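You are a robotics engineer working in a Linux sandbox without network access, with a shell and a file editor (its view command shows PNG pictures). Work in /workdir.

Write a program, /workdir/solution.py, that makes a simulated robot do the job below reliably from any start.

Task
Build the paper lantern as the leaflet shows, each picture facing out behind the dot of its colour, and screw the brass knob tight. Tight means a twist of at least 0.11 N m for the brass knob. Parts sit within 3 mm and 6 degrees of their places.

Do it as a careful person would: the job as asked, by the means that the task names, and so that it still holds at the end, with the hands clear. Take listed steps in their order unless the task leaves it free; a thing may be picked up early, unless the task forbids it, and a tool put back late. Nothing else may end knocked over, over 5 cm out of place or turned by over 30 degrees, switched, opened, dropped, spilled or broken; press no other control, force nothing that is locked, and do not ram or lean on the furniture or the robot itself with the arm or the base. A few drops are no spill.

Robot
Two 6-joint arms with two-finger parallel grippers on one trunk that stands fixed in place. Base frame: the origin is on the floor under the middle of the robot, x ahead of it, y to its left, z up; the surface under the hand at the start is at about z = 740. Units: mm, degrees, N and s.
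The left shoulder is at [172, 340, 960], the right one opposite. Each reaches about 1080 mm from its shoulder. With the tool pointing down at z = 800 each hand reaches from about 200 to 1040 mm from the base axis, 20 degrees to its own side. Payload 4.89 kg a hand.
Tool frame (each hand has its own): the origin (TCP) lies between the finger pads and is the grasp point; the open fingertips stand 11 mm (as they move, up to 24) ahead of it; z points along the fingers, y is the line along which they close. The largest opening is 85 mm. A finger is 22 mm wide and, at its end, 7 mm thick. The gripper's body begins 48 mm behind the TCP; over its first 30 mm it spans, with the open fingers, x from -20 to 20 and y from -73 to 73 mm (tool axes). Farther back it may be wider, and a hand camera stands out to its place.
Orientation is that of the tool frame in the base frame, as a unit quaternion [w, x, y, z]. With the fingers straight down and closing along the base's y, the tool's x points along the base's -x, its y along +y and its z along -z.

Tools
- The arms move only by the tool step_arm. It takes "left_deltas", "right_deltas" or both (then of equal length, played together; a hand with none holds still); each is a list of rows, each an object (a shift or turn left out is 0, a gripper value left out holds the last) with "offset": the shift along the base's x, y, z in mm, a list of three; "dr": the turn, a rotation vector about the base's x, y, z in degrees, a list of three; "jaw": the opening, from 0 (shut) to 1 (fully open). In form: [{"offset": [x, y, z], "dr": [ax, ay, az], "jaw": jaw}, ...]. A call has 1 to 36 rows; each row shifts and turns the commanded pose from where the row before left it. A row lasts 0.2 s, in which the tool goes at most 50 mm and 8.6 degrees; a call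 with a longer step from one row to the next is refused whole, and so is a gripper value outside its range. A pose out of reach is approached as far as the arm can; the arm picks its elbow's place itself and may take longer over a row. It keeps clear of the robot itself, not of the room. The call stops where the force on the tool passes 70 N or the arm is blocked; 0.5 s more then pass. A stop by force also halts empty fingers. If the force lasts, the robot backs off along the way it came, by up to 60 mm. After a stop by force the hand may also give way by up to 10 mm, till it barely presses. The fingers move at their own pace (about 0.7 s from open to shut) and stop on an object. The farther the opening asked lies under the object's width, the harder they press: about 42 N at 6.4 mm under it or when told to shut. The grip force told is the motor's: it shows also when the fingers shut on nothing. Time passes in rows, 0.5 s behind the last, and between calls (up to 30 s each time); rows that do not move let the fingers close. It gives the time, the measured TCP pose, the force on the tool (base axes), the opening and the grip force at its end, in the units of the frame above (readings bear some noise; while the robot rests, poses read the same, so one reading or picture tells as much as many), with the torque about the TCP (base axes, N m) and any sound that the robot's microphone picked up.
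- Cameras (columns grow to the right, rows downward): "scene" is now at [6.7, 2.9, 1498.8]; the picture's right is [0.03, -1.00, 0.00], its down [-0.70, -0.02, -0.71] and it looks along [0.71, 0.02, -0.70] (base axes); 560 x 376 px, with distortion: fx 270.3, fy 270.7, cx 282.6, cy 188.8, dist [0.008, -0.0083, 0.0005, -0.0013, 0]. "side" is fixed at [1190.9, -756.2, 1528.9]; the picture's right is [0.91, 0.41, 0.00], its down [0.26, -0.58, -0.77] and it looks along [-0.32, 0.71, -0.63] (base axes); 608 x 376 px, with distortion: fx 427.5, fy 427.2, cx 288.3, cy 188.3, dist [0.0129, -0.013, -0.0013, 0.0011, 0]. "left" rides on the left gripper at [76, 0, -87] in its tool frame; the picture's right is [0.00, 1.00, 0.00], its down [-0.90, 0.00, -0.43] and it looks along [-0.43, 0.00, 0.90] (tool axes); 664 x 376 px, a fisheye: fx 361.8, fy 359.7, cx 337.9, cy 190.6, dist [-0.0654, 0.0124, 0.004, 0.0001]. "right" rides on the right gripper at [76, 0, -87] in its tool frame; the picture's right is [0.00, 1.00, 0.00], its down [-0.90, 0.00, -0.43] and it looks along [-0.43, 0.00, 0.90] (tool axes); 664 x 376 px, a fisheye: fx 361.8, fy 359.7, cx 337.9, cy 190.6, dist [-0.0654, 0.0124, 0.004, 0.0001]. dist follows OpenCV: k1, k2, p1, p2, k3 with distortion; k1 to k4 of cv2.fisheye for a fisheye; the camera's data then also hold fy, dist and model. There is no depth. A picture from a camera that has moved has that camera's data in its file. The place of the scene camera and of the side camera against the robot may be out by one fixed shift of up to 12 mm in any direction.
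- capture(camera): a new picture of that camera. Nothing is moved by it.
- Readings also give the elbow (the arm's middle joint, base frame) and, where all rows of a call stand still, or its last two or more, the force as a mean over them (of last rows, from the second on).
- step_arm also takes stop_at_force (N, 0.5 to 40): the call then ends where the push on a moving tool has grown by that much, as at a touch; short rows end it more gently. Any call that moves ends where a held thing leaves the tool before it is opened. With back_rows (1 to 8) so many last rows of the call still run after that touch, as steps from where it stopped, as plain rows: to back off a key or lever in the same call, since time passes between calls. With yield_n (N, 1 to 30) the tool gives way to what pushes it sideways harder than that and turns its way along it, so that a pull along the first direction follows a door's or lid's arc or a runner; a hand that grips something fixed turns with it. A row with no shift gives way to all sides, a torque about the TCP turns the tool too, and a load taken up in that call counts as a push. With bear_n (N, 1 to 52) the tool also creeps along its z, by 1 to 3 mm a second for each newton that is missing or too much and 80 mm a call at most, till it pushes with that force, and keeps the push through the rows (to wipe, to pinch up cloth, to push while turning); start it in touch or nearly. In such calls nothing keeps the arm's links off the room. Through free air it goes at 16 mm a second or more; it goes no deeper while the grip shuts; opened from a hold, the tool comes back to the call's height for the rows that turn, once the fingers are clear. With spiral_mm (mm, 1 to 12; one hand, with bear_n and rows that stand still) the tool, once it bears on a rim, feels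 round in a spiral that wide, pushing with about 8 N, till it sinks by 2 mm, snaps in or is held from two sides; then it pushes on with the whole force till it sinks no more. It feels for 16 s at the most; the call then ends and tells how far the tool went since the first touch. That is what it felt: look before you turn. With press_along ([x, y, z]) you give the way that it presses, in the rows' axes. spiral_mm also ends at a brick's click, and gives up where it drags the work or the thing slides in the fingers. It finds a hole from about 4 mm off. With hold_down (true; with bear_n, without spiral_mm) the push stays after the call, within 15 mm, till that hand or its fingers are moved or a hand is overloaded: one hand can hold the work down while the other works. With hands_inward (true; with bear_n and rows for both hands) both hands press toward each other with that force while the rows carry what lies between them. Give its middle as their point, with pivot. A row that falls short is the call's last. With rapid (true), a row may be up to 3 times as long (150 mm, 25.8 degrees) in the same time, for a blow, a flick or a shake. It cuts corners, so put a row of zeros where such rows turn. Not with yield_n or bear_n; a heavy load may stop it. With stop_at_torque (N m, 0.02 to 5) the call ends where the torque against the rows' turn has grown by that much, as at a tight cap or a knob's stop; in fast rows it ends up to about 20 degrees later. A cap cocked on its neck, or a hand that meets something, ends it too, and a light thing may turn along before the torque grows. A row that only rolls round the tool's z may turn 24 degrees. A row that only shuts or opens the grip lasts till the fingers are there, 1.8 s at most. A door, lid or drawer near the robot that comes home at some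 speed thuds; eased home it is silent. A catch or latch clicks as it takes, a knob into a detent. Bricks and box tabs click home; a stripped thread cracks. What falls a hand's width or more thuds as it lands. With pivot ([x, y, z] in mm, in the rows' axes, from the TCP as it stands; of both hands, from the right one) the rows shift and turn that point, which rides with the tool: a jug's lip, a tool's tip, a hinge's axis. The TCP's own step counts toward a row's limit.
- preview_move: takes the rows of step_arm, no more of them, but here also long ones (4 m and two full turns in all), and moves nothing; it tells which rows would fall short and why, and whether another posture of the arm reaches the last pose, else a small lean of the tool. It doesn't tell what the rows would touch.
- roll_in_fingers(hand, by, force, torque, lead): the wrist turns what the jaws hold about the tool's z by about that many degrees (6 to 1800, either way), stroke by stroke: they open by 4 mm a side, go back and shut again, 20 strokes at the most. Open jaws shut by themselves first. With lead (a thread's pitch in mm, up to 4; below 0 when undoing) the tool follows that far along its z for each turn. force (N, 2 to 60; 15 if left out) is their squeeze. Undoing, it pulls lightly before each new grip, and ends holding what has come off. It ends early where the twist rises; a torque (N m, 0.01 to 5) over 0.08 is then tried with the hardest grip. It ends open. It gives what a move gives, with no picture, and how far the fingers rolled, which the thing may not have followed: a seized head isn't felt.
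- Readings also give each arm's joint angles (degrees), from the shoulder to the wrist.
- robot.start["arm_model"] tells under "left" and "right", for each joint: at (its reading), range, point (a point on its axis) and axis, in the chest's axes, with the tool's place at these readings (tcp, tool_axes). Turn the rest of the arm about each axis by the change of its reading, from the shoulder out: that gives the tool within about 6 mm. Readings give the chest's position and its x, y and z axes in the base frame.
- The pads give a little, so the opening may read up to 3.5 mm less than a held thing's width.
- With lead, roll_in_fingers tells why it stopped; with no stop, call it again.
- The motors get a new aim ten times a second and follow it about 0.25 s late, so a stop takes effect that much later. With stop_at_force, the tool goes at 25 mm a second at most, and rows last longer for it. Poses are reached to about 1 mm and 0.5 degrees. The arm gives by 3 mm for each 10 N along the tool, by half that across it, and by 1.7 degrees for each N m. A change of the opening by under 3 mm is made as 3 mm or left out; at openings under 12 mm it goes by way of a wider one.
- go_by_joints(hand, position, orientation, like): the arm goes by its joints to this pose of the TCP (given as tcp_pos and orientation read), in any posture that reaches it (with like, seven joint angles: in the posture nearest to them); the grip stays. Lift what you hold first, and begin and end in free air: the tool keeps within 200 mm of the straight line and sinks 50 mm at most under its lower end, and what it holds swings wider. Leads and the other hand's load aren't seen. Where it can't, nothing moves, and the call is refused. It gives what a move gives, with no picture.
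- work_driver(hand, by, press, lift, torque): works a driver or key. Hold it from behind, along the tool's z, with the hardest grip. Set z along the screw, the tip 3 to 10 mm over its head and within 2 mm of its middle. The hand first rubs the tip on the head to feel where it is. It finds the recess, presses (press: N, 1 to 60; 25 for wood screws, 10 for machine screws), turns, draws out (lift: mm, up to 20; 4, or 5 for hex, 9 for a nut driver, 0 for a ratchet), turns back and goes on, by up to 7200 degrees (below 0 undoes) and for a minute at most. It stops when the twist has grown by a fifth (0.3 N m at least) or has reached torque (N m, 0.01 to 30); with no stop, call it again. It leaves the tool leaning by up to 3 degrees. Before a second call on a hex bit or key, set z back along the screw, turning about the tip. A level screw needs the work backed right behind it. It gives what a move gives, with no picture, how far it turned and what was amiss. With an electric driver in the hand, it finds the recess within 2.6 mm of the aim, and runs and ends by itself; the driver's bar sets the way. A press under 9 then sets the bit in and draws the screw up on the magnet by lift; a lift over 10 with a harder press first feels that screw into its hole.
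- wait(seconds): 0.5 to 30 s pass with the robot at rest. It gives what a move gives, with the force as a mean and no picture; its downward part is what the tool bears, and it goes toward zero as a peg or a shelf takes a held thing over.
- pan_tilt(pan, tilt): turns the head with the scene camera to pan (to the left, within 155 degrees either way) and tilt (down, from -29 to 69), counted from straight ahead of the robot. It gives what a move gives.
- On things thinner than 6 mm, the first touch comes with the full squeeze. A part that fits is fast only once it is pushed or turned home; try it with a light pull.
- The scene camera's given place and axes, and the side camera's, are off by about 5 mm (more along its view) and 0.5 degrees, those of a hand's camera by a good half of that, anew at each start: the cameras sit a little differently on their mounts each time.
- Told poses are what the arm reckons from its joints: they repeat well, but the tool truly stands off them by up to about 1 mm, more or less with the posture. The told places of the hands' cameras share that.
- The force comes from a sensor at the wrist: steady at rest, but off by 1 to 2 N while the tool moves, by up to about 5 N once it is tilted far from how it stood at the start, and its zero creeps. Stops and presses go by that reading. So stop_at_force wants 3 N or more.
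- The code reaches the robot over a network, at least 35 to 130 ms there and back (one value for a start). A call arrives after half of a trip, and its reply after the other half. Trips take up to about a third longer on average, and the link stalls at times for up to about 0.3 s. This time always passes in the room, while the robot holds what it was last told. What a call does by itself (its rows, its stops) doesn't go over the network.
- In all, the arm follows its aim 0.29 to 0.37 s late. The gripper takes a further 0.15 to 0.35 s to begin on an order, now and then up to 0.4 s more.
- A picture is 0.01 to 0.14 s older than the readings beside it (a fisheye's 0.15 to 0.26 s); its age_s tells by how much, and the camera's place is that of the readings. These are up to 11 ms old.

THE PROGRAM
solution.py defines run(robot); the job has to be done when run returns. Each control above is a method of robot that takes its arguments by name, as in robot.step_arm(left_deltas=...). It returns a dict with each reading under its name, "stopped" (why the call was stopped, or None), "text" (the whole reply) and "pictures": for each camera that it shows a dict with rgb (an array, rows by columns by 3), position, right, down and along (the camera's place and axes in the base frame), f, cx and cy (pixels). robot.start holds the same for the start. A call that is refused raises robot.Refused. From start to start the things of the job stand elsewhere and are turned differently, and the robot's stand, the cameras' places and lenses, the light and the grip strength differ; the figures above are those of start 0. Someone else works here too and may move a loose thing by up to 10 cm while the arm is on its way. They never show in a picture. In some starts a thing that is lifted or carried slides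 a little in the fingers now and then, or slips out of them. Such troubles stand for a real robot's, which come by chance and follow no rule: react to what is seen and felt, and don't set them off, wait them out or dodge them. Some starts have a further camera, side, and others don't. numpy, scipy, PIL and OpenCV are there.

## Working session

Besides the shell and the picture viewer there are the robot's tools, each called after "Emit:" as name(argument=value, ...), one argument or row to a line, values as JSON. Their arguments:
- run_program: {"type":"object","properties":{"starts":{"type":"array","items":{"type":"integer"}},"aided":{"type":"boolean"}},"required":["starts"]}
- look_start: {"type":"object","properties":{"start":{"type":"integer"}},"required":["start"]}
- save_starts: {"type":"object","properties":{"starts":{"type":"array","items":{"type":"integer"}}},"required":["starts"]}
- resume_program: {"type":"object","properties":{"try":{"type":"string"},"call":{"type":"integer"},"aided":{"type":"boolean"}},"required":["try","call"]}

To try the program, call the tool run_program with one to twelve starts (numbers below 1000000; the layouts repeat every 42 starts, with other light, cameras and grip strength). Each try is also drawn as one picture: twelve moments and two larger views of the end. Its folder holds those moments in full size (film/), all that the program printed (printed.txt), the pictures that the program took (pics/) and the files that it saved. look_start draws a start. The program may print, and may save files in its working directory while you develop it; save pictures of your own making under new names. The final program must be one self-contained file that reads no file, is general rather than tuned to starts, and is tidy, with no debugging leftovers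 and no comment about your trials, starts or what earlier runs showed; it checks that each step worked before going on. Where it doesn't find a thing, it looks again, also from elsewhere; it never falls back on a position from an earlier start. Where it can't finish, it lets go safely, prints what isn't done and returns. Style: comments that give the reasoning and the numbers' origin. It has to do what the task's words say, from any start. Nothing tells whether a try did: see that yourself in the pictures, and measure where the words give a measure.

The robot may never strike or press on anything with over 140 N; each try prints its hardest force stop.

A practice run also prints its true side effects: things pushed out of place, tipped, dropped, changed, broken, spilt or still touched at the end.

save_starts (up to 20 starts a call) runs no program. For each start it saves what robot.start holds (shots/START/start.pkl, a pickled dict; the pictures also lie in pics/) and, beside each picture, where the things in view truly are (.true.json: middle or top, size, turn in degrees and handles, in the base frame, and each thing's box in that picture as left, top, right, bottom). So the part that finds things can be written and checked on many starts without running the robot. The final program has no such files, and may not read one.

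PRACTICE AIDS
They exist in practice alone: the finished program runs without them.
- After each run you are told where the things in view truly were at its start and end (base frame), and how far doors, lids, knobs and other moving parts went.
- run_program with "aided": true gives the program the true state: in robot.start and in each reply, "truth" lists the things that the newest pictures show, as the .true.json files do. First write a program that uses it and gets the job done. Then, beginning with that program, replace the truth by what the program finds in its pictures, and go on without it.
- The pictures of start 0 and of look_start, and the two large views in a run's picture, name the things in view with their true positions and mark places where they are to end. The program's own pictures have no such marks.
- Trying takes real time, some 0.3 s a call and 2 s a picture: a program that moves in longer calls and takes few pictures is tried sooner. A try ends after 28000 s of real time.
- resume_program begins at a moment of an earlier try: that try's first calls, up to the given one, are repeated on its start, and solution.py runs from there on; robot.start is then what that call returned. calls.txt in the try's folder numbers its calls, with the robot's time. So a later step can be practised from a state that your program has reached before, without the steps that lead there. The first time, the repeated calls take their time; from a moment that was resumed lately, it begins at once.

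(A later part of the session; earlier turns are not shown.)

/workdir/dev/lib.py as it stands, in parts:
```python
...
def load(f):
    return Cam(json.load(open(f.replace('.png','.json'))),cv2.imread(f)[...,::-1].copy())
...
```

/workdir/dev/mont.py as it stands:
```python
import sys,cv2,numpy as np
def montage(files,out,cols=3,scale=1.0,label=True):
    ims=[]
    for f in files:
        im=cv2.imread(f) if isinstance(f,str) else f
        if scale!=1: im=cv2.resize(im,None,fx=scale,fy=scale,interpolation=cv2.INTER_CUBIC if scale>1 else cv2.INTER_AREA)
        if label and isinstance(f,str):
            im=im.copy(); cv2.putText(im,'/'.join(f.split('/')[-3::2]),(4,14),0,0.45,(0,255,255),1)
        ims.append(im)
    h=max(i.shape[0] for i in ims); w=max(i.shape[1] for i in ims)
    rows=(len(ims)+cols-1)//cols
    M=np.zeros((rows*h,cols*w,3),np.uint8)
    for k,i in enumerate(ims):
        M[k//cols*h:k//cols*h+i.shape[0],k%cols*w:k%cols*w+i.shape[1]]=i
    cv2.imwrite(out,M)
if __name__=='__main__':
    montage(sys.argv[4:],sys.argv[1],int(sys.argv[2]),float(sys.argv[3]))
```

Emit:
run_program(
  starts=[126,138,150,157,160,165,178,208],
  aided=true,
)

```text
start 126: the program ran to its end; ended at 169 s after 82 calls; force stops 0; side effects: none; picture: runs/020_start126/film.png
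truly, at the start (base frame, mm): battery candle middle [693.0, 188.0, 765.0], turned -18.0 degrees; frosted glass chimney middle [765.0, 368.0, 773.0], turned -50.0 degrees; grooved post middle [923.0, 459.0, 812.0], turned 81.0 degrees; grooved post middle [874.0, 467.0, 812.0], turned -9.0 degrees; grooved post middle [825.0, 475.0, 812.0], turned -99.0 degrees; grooved post middle [775.0, 483.0, 812.0], turned -9.0 degrees; yellow ginkgo panel middle [799.0, -343.0, 800.0], turned 89.0 degrees; red maple panel middle [711.0, -398.0, 800.0], turned 99.0 degrees; green bamboo panel middle [797.0, -451.0, 800.0], turned 89.0 degrees; purple violet panel middle [694.0, -291.0, 800.0], turned 99.0 degrees; top frame middle [1047.0, -208.0, 745.0], turned -6.0 degrees; lantern lid middle [650.0, 454.0, 757.0], turned -12.0 degrees; brass knob middle [773.0, 149.0, 751.0], turned 65.0 degrees; leaflet middle [524.0, -43.0, 873.0], turned 87.0 degrees; panel holder middle [702.0, -345.0, 754.0], turned 99.0 degrees; panel holder middle [798.0, -397.0, 754.0], turned 89.0 degrees
truly, at the end (base frame, mm): battery candle middle [693.0, 188.0, 765.0], turned -18.0 degrees; frosted glass chimney middle [765.0, 368.0, 773.0], turned -50.0 degrees; grooved post middle [923.0, 459.0, 812.0], turned 81.0 degrees; grooved post middle [874.0, 467.0, 812.0], turned -9.0 degrees; grooved post middle [825.0, 475.0, 812.0], turned -99.0 degrees; grooved post middle [775.0, 483.0, 812.0], turned -9.0 degrees; yellow ginkgo panel middle [799.0, -343.0, 800.0], turned 89.0 degrees; red maple panel middle [711.0, -398.0, 800.0], turned 99.0 degrees; green bamboo panel middle [797.0, -451.0, 800.0], turned 89.0 degrees; purple violet panel middle [694.0, -291.0, 800.0], turned 99.0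 degrees; top frame middle [1047.0, -208.0, 745.0], turned -6.0 degrees; lantern lid middle [650.0, 454.0, 757.0], turned -12.0 degrees; brass knob middle [773.0, 149.0, 751.0], turned 65.0 degrees

start 138: the program ran to its end; ended at 212 s after 86 calls; force stops 0; side effects: none; picture: runs/020_start138/film.png
truly, at the start (base frame, mm): battery candle middle [669.0, 198.0, 765.0], turned 26.0 degrees; frosted glass chimney middle [1014.0, 144.0, 773.0], turned -89.0 degrees; grooved post middle [928.0, 393.0, 812.0], turned 115.0 degrees; grooved post middle [883.0, 371.0, 812.0], turned 25.0 degrees; grooved post middle [838.0, 350.0, 812.0], turned -65.0 degrees; grooved post middle [793.0, 328.0, 812.0], turned 25.0 degrees; yellow ginkgo panel middle [955.0, -391.0, 800.0], turned 66.0 degrees; red maple panel middle [674.0, -420.0, 800.0], turned 83.0 degrees; green bamboo panel middle [912.0, -490.0, 800.0], turned 66.0 degrees; purple violet panel middle [688.0, -313.0, 800.0], turned 83.0 degrees; top frame middle [1052.0, -129.0, 745.0], turned 165.0 degrees; lantern lid middle [539.0, 273.0, 757.0], turned 19.0 degrees; brass knob middle [653.0, -43.0, 751.0], turned -90.0 degrees; leaflet middle [510.0, -121.0, 873.0], turned 87.0 degrees; panel holder middle [681.0, -367.0, 754.0], turned 83.0 degrees; post holder middle [861.0, 360.0, 749.0], turned 115.0 degrees
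truly, at the end (base frame, mm): battery candle middle [669.0, 198.0, 765.0], turned 26.0 degrees; frosted glass chimney middle [1014.0, 144.0, 773.0], turned -89.0 degrees; grooved post middle [928.0, 393.0, 812.0], turned 115.0 degrees; grooved post middle [883.0, 371.0, 812.0], turned 25.0 degrees; grooved post middle [838.0, 350.0, 812.0], turned -65.0 degrees; grooved post middle [793.0, 328.0, 812.0], turned 25.0 degrees; yellow ginkgo panel middle [955.0, -391.0, 800.0], turned 66.0 degrees; red maple panel middle [674.0, -420.0, 800.0], turned 83.0 degrees; green bamboo panel middle [912.0, -490.0, 800.0], turned 66.0 degrees; purple violet panel middle [688.0, -313.0, 800.0], turned 83.0 degrees; top frame middle [1052.0, -129.0, 745.0], turned 165.0 degrees; lantern lid middle [539.0, 273.0, 757.0], turned 19.0 degrees; brass knob middle [653.0, -43.0, 751.0], turned -90.0 degrees

start 150: the program ran to its end; ended at 187 s after 85 calls; force stops 0; side effects: none; picture: runs/020_start150/film.png
truly, at the start (base frame, mm): battery candle middle [531.0, -139.0, 765.0], turned -100.0 degrees; frosted glass chimney middle [844.0, 20.0, 773.0], turned 111.0 degrees; grooved post middle [814.0, 372.0, 812.0], turned 116.0 degrees; grooved post middle [769.0, 350.0, 812.0], turned 26.0 degrees; grooved post middle [724.0, 328.0, 812.0], turned -64.0 degrees; grooved post middle [679.0, 306.0, 812.0], turned 26.0 degrees; yellow ginkgo panel middle [633.0, -395.0, 800.0], turned 75.0 degrees; red maple panel middle [443.0, -403.0, 800.0], turned 59.0 degrees; green bamboo panel middle [605.0, -499.0, 800.0], turned 75.0 degrees; purple violet panel middle [498.0, -310.0, 800.0], turned 59.0 degrees; top frame middle [916.0, -330.0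, 745.0], turned 26.0 degrees; lantern lid middle [573.0, 278.0, 757.0], turned 114.0 degrees; brass knob middle [719.0, 71.0, 751.0], turned -34.0 degrees; leaflet middle [365.0, -6.0, 873.0], turned 87.0 degrees; panel holder middle [619.0, -447.0, 754.0], turned 75.0 degrees; panel holder middle [470.0, -357.0, 754.0], turned 59.0 degrees
truly, at the end (base frame, mm): battery candle middle [531.0, -139.0, 765.0], turned -100.0 degrees; frosted glass chimney middle [844.0, 20.0, 773.0], turned 111.0 degrees; grooved post middle [814.0, 372.0, 812.0], turned 116.0 degrees; grooved post middle [769.0, 350.0, 812.0], turned 26.0 degrees; grooved post middle [724.0, 328.0, 812.0], turned -64.0 degrees; grooved post middle [679.0, 306.0, 812.0], turned 26.0 degrees; yellow ginkgo panel middle [633.0, -395.0, 800.0], turned 75.0 degrees; red maple panel middle [443.0, -403.0, 800.0], turned 59.0 degrees; green bamboo panel middle [605.0, -499.0, 800.0], turned 75.0 degrees; purple violet panel middle [498.0, -310.0, 800.0], turned 59.0 degrees; top frame middle [916.0, -330.0, 745.0], turned 26.0 degrees; lantern lid middle [573.0, 278.0, 757.0], turned 114.0 degrees; brass knob middle [719.0, 71.0, 751.0], turned -34.0 degrees; panel holder middle [470.0, -357.0, 754.0], turned 59.0 degrees

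start 157: the program ran to its end; ended at 196 s after 84 calls; force stops 0; side effects: none; picture: runs/020_start157/film.png
truly, at the start (base frame, mm): battery candle middle [781.0, -144.0, 765.0], turned 100.0 degrees; frosted glass chimney middle [729.0, 288.0, 773.0], turned -104.0 degrees; grooved post middle [918.0, 483.0, 812.0], turned 97.0 degrees; grooved post middle [869.0, 476.0, 812.0], turned 7.0 degrees; grooved post middle [819.0, 470.0, 812.0], turned -83.0 degrees; grooved post middle [770.0, 463.0, 812.0], turned 7.0 degrees; yellow ginkgo panel middle [897.0, -272.0, 800.0], turned 113.0 degrees; red maple panel middle [663.0, -222.0, 800.0], turned 74.0 degrees; green bamboo panel middle [939.0, -371.0, 800.0], turned 113.0 degrees; purple violet panel middle [692.0, -118.0, 800.0], turned 74.0 degrees; top frame middle [707.0, 22.0, 745.0], turned 4.0 degrees; lantern lid middle [492.0, 401.0, 757.0], turned -5.0 degrees; brass knob middle [896.0, 217.0, 751.0], turned -84.0 degrees; panel holder middle [677.0, -170.0, 754.0], turned 74.0 degrees; leaflet middle [500.0, -48.0, 873.0], turned 92.0 degrees
truly, at the end (base frame, mm): battery candle middle [781.0, -144.0, 765.0], turned 100.0 degrees; frosted glass chimney middle [729.0, 288.0, 773.0], turned -104.0 degrees; grooved post middle [918.0, 483.0, 812.0], turned 97.0 degrees; grooved post middle [869.0, 476.0, 812.0], turned 7.0 degrees; grooved post middle [819.0, 470.0, 812.0], turned -83.0 degrees; grooved post middle [770.0, 463.0, 812.0], turned 7.0 degrees; yellow ginkgo panel middle [897.0, -272.0, 800.0], turned 113.0 degrees; red maple panel middle [663.0, -222.0, 800.0], turned 74.0 degrees; green bamboo panel middle [939.0, -371.0, 800.0], turned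 113.0 degrees; purple violet panel middle [692.0, -118.0, 800.0], turned 74.0 degrees; top frame middle [707.0, 22.0, 745.0], turned 4.0 degrees; lantern lid middle [492.0, 401.0, 757.0], turned -5.0 degrees; brass knob middle [896.0, 217.0, 751.0], turned -84.0 degrees

start 160: the program ran to its end; ended at 187 s after 85 calls; force stops 0; side effects: none; picture: runs/020_start160/film.png
truly, at the start (base frame, mm): battery candle middle [888.0, 285.0, 765.0], turned 170.0 degrees; frosted glass chimney middle [815.0, 140.0, 773.0], turned 32.0 degrees; grooved post middle [711.0, 395.0, 812.0], turned 123.0 degrees; grooved post middle [669.0, 368.0, 812.0], turned 33.0 degrees; grooved post middle [627.0, 341.0, 812.0], turned -57.0 degrees; grooved post middle [585.0, 314.0, 812.0], turned 33.0 degrees; yellow ginkgo panel middle [783.0, -415.0, 800.0], turned 64.0 degrees; red maple panel middle [548.0, -351.0, 800.0], turned 94.0 degrees; green bamboo panel middle [735.0, -511.0, 800.0], turned 64.0 degrees; purple violet panel middle [540.0, -243.0, 800.0], turned 94.0 degrees; top frame middle [891.0, -203.0, 745.0], turned -75.0 degrees; lantern lid middle [537.0, 13.0, 757.0], turned -35.0 degrees; brass knob middle [671.0, 58.0, 751.0], turned -153.0 degrees; panel holder middle [544.0, -297.0, 754.0], turned 94.0 degrees; iron lantern base middle [700.0, -100.0, 753.0], turned 90.0 degrees; panel holder middle [759.0, -463.0, 754.0], turned 64.0 degrees
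truly, at the end (base frame, mm): battery candle middle [888.0, 285.0, 765.0], turned 170.0 degrees; frosted glass chimney middle [834.0, 220.0, 773.0], turned 32.0 degrees; grooved post middle [711.0, 395.0, 812.0], turned 123.0 degrees; grooved post middle [669.0, 368.0, 812.0], turned 33.0 degrees; grooved post middle [627.0, 341.0, 812.0], turned -57.0 degrees; grooved post middle [585.0, 314.0, 812.0], turned 33.0 degrees; yellow ginkgo panel middle [783.0, -415.0, 800.0], turned 64.0 degrees; red maple panel middle [548.0, -351.0, 800.0], turned 94.0 degrees; green bamboo panel middle [735.0, -511.0, 800.0], turned 64.0 degrees; purple violet panel middle [540.0, -243.0, 800.0], turned 94.0 degrees; top frame middle [891.0, -203.0, 745.0], turned -75.0 degrees; lantern lid middle [537.0, 13.0, 757.0], turned -35.0 degrees; brass knob middle [671.0, 58.0, 751.0], turned -153.0 degrees; leaflet middle [304.0, -174.0, 873.0], turned 102.0 degrees

start 165: the program ran to its end; ended at 167 s after 81 calls; force stops 0; side effects: none; picture: runs/020_start165/film.png
truly, at the start (base frame, mm): battery candle middle [632.0, 244.0, 765.0], turned -98.0 degrees; frosted glass chimney middle [777.0, 430.0, 773.0], turned 5.0 degrees; grooved post middle [804.0, 315.0, 812.0], turned 91.0 degrees; grooved post middle [754.0, 314.0, 812.0], turned 1.0 degrees; grooved post middle [704.0, 313.0, 812.0], turned -89.0 degrees; grooved post middle [654.0, 312.0, 812.0], turned 1.0 degrees; yellow ginkgo panel middle [736.0, -326.0, 800.0], turned 96.0 degrees; red maple panel middle [609.0, -398.0, 800.0], turned 94.0 degrees; green bamboo panel middle [748.0, -433.0, 800.0], turned 96.0 degrees; purple violet panel middle [602.0, -290.0, 800.0],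 turned 94.0 degrees; top frame middle [1017.0, -289.0, 745.0], turned -124.0 degrees; lantern lid middle [973.0, 125.0, 757.0], turned 86.0 degrees; brass knob middle [673.0, 128.0, 751.0], turned 144.0 degrees; post holder middle [729.0, 313.0, 749.0], turned 91.0 degrees; leaflet middle [436.0, -111.0, 873.0], turned 88.0 degrees; panel holder middle [605.0, -344.0, 754.0], turned 94.0 degrees
truly, at the end (base frame, mm): battery candle middle [632.0, 244.0, 765.0], turned -98.0 degrees; frosted glass chimney middle [777.0, 430.0, 773.0], turned 5.0 degrees; grooved post middle [804.0, 315.0, 812.0], turned 91.0 degrees; grooved post middle [754.0, 314.0, 812.0], turned 1.0 degrees; grooved post middle [704.0, 313.0, 812.0], turned -89.0 degrees; grooved post middle [654.0, 312.0, 812.0], turned 1.0 degrees; yellow ginkgo panel middle [736.0, -326.0, 800.0], turned 96.0 degrees; red maple panel middle [609.0, -398.0, 800.0], turned 94.0 degrees; green bamboo panel middle [748.0, -433.0, 800.0], turned 96.0 degrees; purple violet panel middle [602.0, -290.0, 800.0], turned 94.0 degrees; top frame middle [1017.0, -289.0, 745.0], turned -124.0 degrees; lantern lid middle [973.0, 125.0, 757.0], turned 86.0 degrees; brass knob middle [673.0, 128.0, 751.0], turned 144.0 degrees

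start 178: the program ran to its end; ended at 179 s after 84 calls; force stops 0; side effects: none; picture: runs/020_start178/film.png
truly, at the start (base frame, mm): battery candle middle [746.0, -130.0, 765.0], turned -69.0 degrees; frosted glass chimney middle [626.0, -234.0, 773.0], turned 86.0 degrees; grooved post middle [668.0, -475.0, 812.0], turned -70.0 degrees; grooved post middle [715.0, -459.0, 812.0], turned -160.0 degrees; grooved post middle [763.0, -442.0, 812.0], turned 110.0 degrees; grooved post middle [810.0, -425.0, 812.0], turned -160.0 degrees; yellow ginkgo panel middle [627.0, 370.0, 800.0], turned -69.0 degrees; red maple panel middle [806.0, 370.0, 800.0], turned -92.0 degrees; green bamboo panel middle [589.0, 471.0, 800.0], turned -69.0 degrees; purple violet panel middle [802.0, 262.0, 800.0], turned -92.0 degrees; top frame middle [496.0, 177.0, 745.0], turned -117.0 degrees; lantern lid middle [454.0, 11.0, 757.0], turned -23.0 degrees; brass knob middle [756.0, 37.0, 751.0], turned 112.0 degrees; panel holder middle [804.0, 316.0, 754.0], turned -92.0 degrees; panel holder middle [608.0, 420.0, 754.0], turned -69.0 degrees; post holder middle [739.0, -450.0, 749.0], turned -70.0 degrees
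truly, at the end (base frame, mm): battery candle middle [746.0, -130.0, 765.0], turned -69.0 degrees; frosted glass chimney middle [626.0, -234.0, 773.0], turned 86.0 degrees; grooved post middle [668.0, -475.0, 812.0], turned -70.0 degrees; grooved post middle [715.0, -459.0, 812.0], turned -160.0 degrees; grooved post middle [763.0, -442.0, 812.0], turned 110.0 degrees; grooved post middle [810.0, -425.0, 812.0], turned -160.0 degrees; yellow ginkgo panel middle [627.0, 370.0, 800.0], turned -69.0 degrees; red maple panel middle [806.0, 370.0, 800.0], turned -92.0 degrees; green bamboo panel middle [589.0, 471.0, 800.0], turned -69.0 degrees; purple violet panel middle [802.0, 262.0, 800.0], turned -92.0 degrees; top frame middle [496.0, 177.0, 745.0], turned -117.0 degrees; lantern lid middle [454.0, 11.0, 757.0], turned -23.0 degrees; brass knob middle [756.0, 37.0, 751.0], turned 112.0 degrees

start 208: the program ran to its end; ended at 167 s after 82 calls; force stops 0; side effects: none; picture: runs/020_start208/film.png
truly, at the start (base frame, mm): battery candle middle [740.0, 109.0, 765.0], turned -44.0 degrees; frosted glass chimney middle [840.0, 123.0, 773.0], turned 56.0 degrees; grooved post middle [985.0, 321.0, 812.0], turned 84.0 degrees; grooved post middle [935.0, 325.0, 812.0], turned -6.0 degrees; grooved post middle [886.0, 330.0, 812.0], turned -96.0 degrees; grooved post middle [836.0, 335.0, 812.0], turned -6.0 degrees; yellow ginkgo panel middle [844.0, -467.0, 800.0], turned 109.0 degrees; red maple panel middle [711.0, -436.0, 800.0], turned 79.0 degrees; green bamboo panel middle [879.0, -569.0, 800.0], turned 109.0 degrees; purple violet panel middle [732.0, -330.0, 800.0], turned 79.0 degrees; top frame middle [1065.0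, -238.0, 745.0], turned 4.0 degrees; lantern lid middle [649.0, 220.0, 757.0], turned -94.0 degrees; brass knob middle [758.0, -93.0, 751.0], turned -39.0 degrees; panel holder middle [721.0, -383.0, 754.0], turned 79.0 degrees; leaflet middle [531.0, -86.0, 873.0], turned 91.0 degrees; post holder middle [911.0, 328.0, 749.0], turned 84.0 degrees
truly, at the end (base frame, mm): battery candle middle [740.0, 109.0, 765.0], turned -44.0 degrees; frosted glass chimney middle [840.0, 123.0, 773.0], turned 56.0 degrees; grooved post middle [985.0, 321.0, 812.0], turned 84.0 degrees; grooved post middle [935.0, 325.0, 812.0], turned -6.0 degrees; grooved post middle [886.0, 330.0, 812.0], turned -96.0 degrees; grooved post middle [836.0, 335.0, 812.0], turned -6.0 degrees; yellow ginkgo panel middle [844.0, -467.0, 800.0], turned 109.0 degrees; red maple panel middle [711.0, -436.0, 800.0], turned 79.0 degrees; green bamboo panel middle [879.0, -569.0, 800.0], turned 109.0 degrees; purple violet panel middle [732.0, -330.0, 800.0], turned 79.0 degrees; top frame middle [1065.0, -238.0, 745.0], turned 4.0 degrees; lantern lid middle [649.0, 220.0, 757.0], turned -94.0 degrees; brass knob middle [758.0, -93.0, 751.0], turned -39.0 degrees
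```

```bash
cd /workdir; cat > /tmp/c.py <<'EOF'
import pickle,glob
run='runs/020_start160'; info=pickle.load(open(run+'/info.pkl','rb'))
for n,t in info['tags'].items():
    d=pickle.load(open('%s/cap/%04d.pkl'%(run,n),'rb'))
    print(n,t,d['camera'],d['reading']['clock'],d['reading']['left_tcp_pos'],[(x['name'][:7],x['centre'][:2]) for x in d['truth'] if 'chim' in x['name'] or 'leaf' in x['name']])
EOF
python /tmp/c.py | head -26; cat > /tmp/c2.py <<'EOF'
import sys,pickle,cv2,glob
sys.path.insert(0,'/workdir/dev')
from mont import montage
ims=[]
for run in sorted(glob.glob('runs/020_*'))[:8]:
    info=pickle.load(open(run+'/info.pkl','rb'))
    ns=[(n,t) for n,t in info['tags'].items() if t.startswith('side pan')][:1]+[(n,t) for n,t in info['tags'].items() if t.startswith('side post')][:1]
    for n,t in ns:
        im=pickle.load(open('%s/cap/%04d.pkl'%(run,int(n)),'rb'))['pic']['rgb'][...,::-1].copy()
        cv2.putText(im,'%s %d %s'%(run[-3:],n,t),(3,14),0,.5,(0,255,255)); ims.append(im)
montage(ims,'/tmp/m.png',4,0.75)
EOF
python /tmp/c2.py
```

```text
5 survey left 8.9 [520.1, 140.1, 1120.1] [('frosted', [815.0, 140.0]), ('leaflet', [304.0, -174.0])]
7 survey left 11.3 [729.9, 140.0, 1074.8] [('frosted', [815.0, 140.0]), ('leaflet', [304.0, -174.0])]
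9 survey left 14.1 [760.1, 420.0, 1075.4] [('frosted', [815.0, 140.0]), ('leaflet', [304.0, -174.0])]
11 survey left 16.6 [499.2, 419.4, 1109.6] [('frosted', [815.0, 140.0]), ('leaflet', [304.0, -174.0])]
14 survey right 22.2 [330.8, 430.4, 1129.8] [('frosted', [815.0, 140.0]), ('leaflet', [304.0, -174.0])]
16 survey right 24.6 [330.9, 430.4, 1129.8] [('frosted', [815.0, 140.0])]
18 survey right 27.3 [330.9, 430.3, 1129.8] [('frosted', [815.0, 140.0])]
20 survey right 29.9 [330.8, 430.4, 1129.8] [('frosted', [815.0, 140.0]), ('leaflet', [304.0, -174.0])]
22 scene scene 32.0 [330.8, 430.4, 1129.8] [('frosted', [815.0, 140.0]), ('leaflet', [304.0, -174.0])]
24 calib left 38.9 [728.9, -82.3, 835.9] [('frosted', [815.0, 140.0])]
26 calib left 42.0 [675.7, -143.9, 826.3] [('frosted', [815.0, 140.0])]
28 calib left 46.6 [694.2, -99.8, 842.3] [('frosted', [815.0, 140.0])]
30 calib left 49.7 [725.1, -56.1, 826.7] [('frosted', [815.0, 140.0]), ('leaflet', [304.0, -174.0])]
32 calib left 52.9 [699.8, -134.8, 835.7] [('frosted', [815.0, 140.0])]
34 calib left 57.1 [674.7, -56.4, 826.4] [('frosted', [815.0, 140.0]), ('leaflet', [304.0, -174.0])]
36 side post holder 2 left 64.6 [626.1, 392.0, 945.1] [('frosted', [815.0, 140.0]), ('leaflet', [304.0, -174.0])]
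38 side post holder 2 left 71.4 [670.2, 316.1, 945.4] [('frosted', [815.0, 140.0]), ('leaflet', [304.0, -174.0])]
40 lantern lid 537 13 left 78.8 [536.9, 11.9, 830.7] [('frosted', [815.0, 140.0]), ('leaflet', [304.0, -174.0])]
43 brass knob 671 58 left 87.9 [670.6, 58.2, 825.2] [('frosted', [815.0, 140.0])]
45 frosted glass chimney 815 140 left 90.1 [814.5, 140.7, 855.0] [('frosted', [834.0, 220.0]), ('leaflet', [304.0, -174.0])]
47 battery candle 888 285 left 92.9 [888.7, 284.7, 830.3] [('frosted', [834.0, 220.0]), ('leaflet', [304.0, -174.0])]
49 grooved post 585 314 left 98.5 [584.2, 313.6, 917.1] [('frosted', [834.0, 220.0]), ('leaflet', [304.0, -174.0])]
51 grooved post 627 341 left 104.9 [627.5, 341.0, 916.9] [('frosted', [834.0, 220.0]), ('leaflet', [304.0, -174.0])]
54 grooved post 669 368 left 114.6 [669.6, 367.9, 916.8] [('frosted', [834.0, 220.0]), ('leaflet', [304.0, -174.0])]
56 grooved post 711 395 left 118.4 [711.4, 394.7, 917.3] [('frosted', [834.0, 220.0]), ('leaflet', [304.0, -174.0])]
59 calib right 129.8 [329.3, 430.5, 1129.6] [('frosted', [834.0, 220.0])]
```

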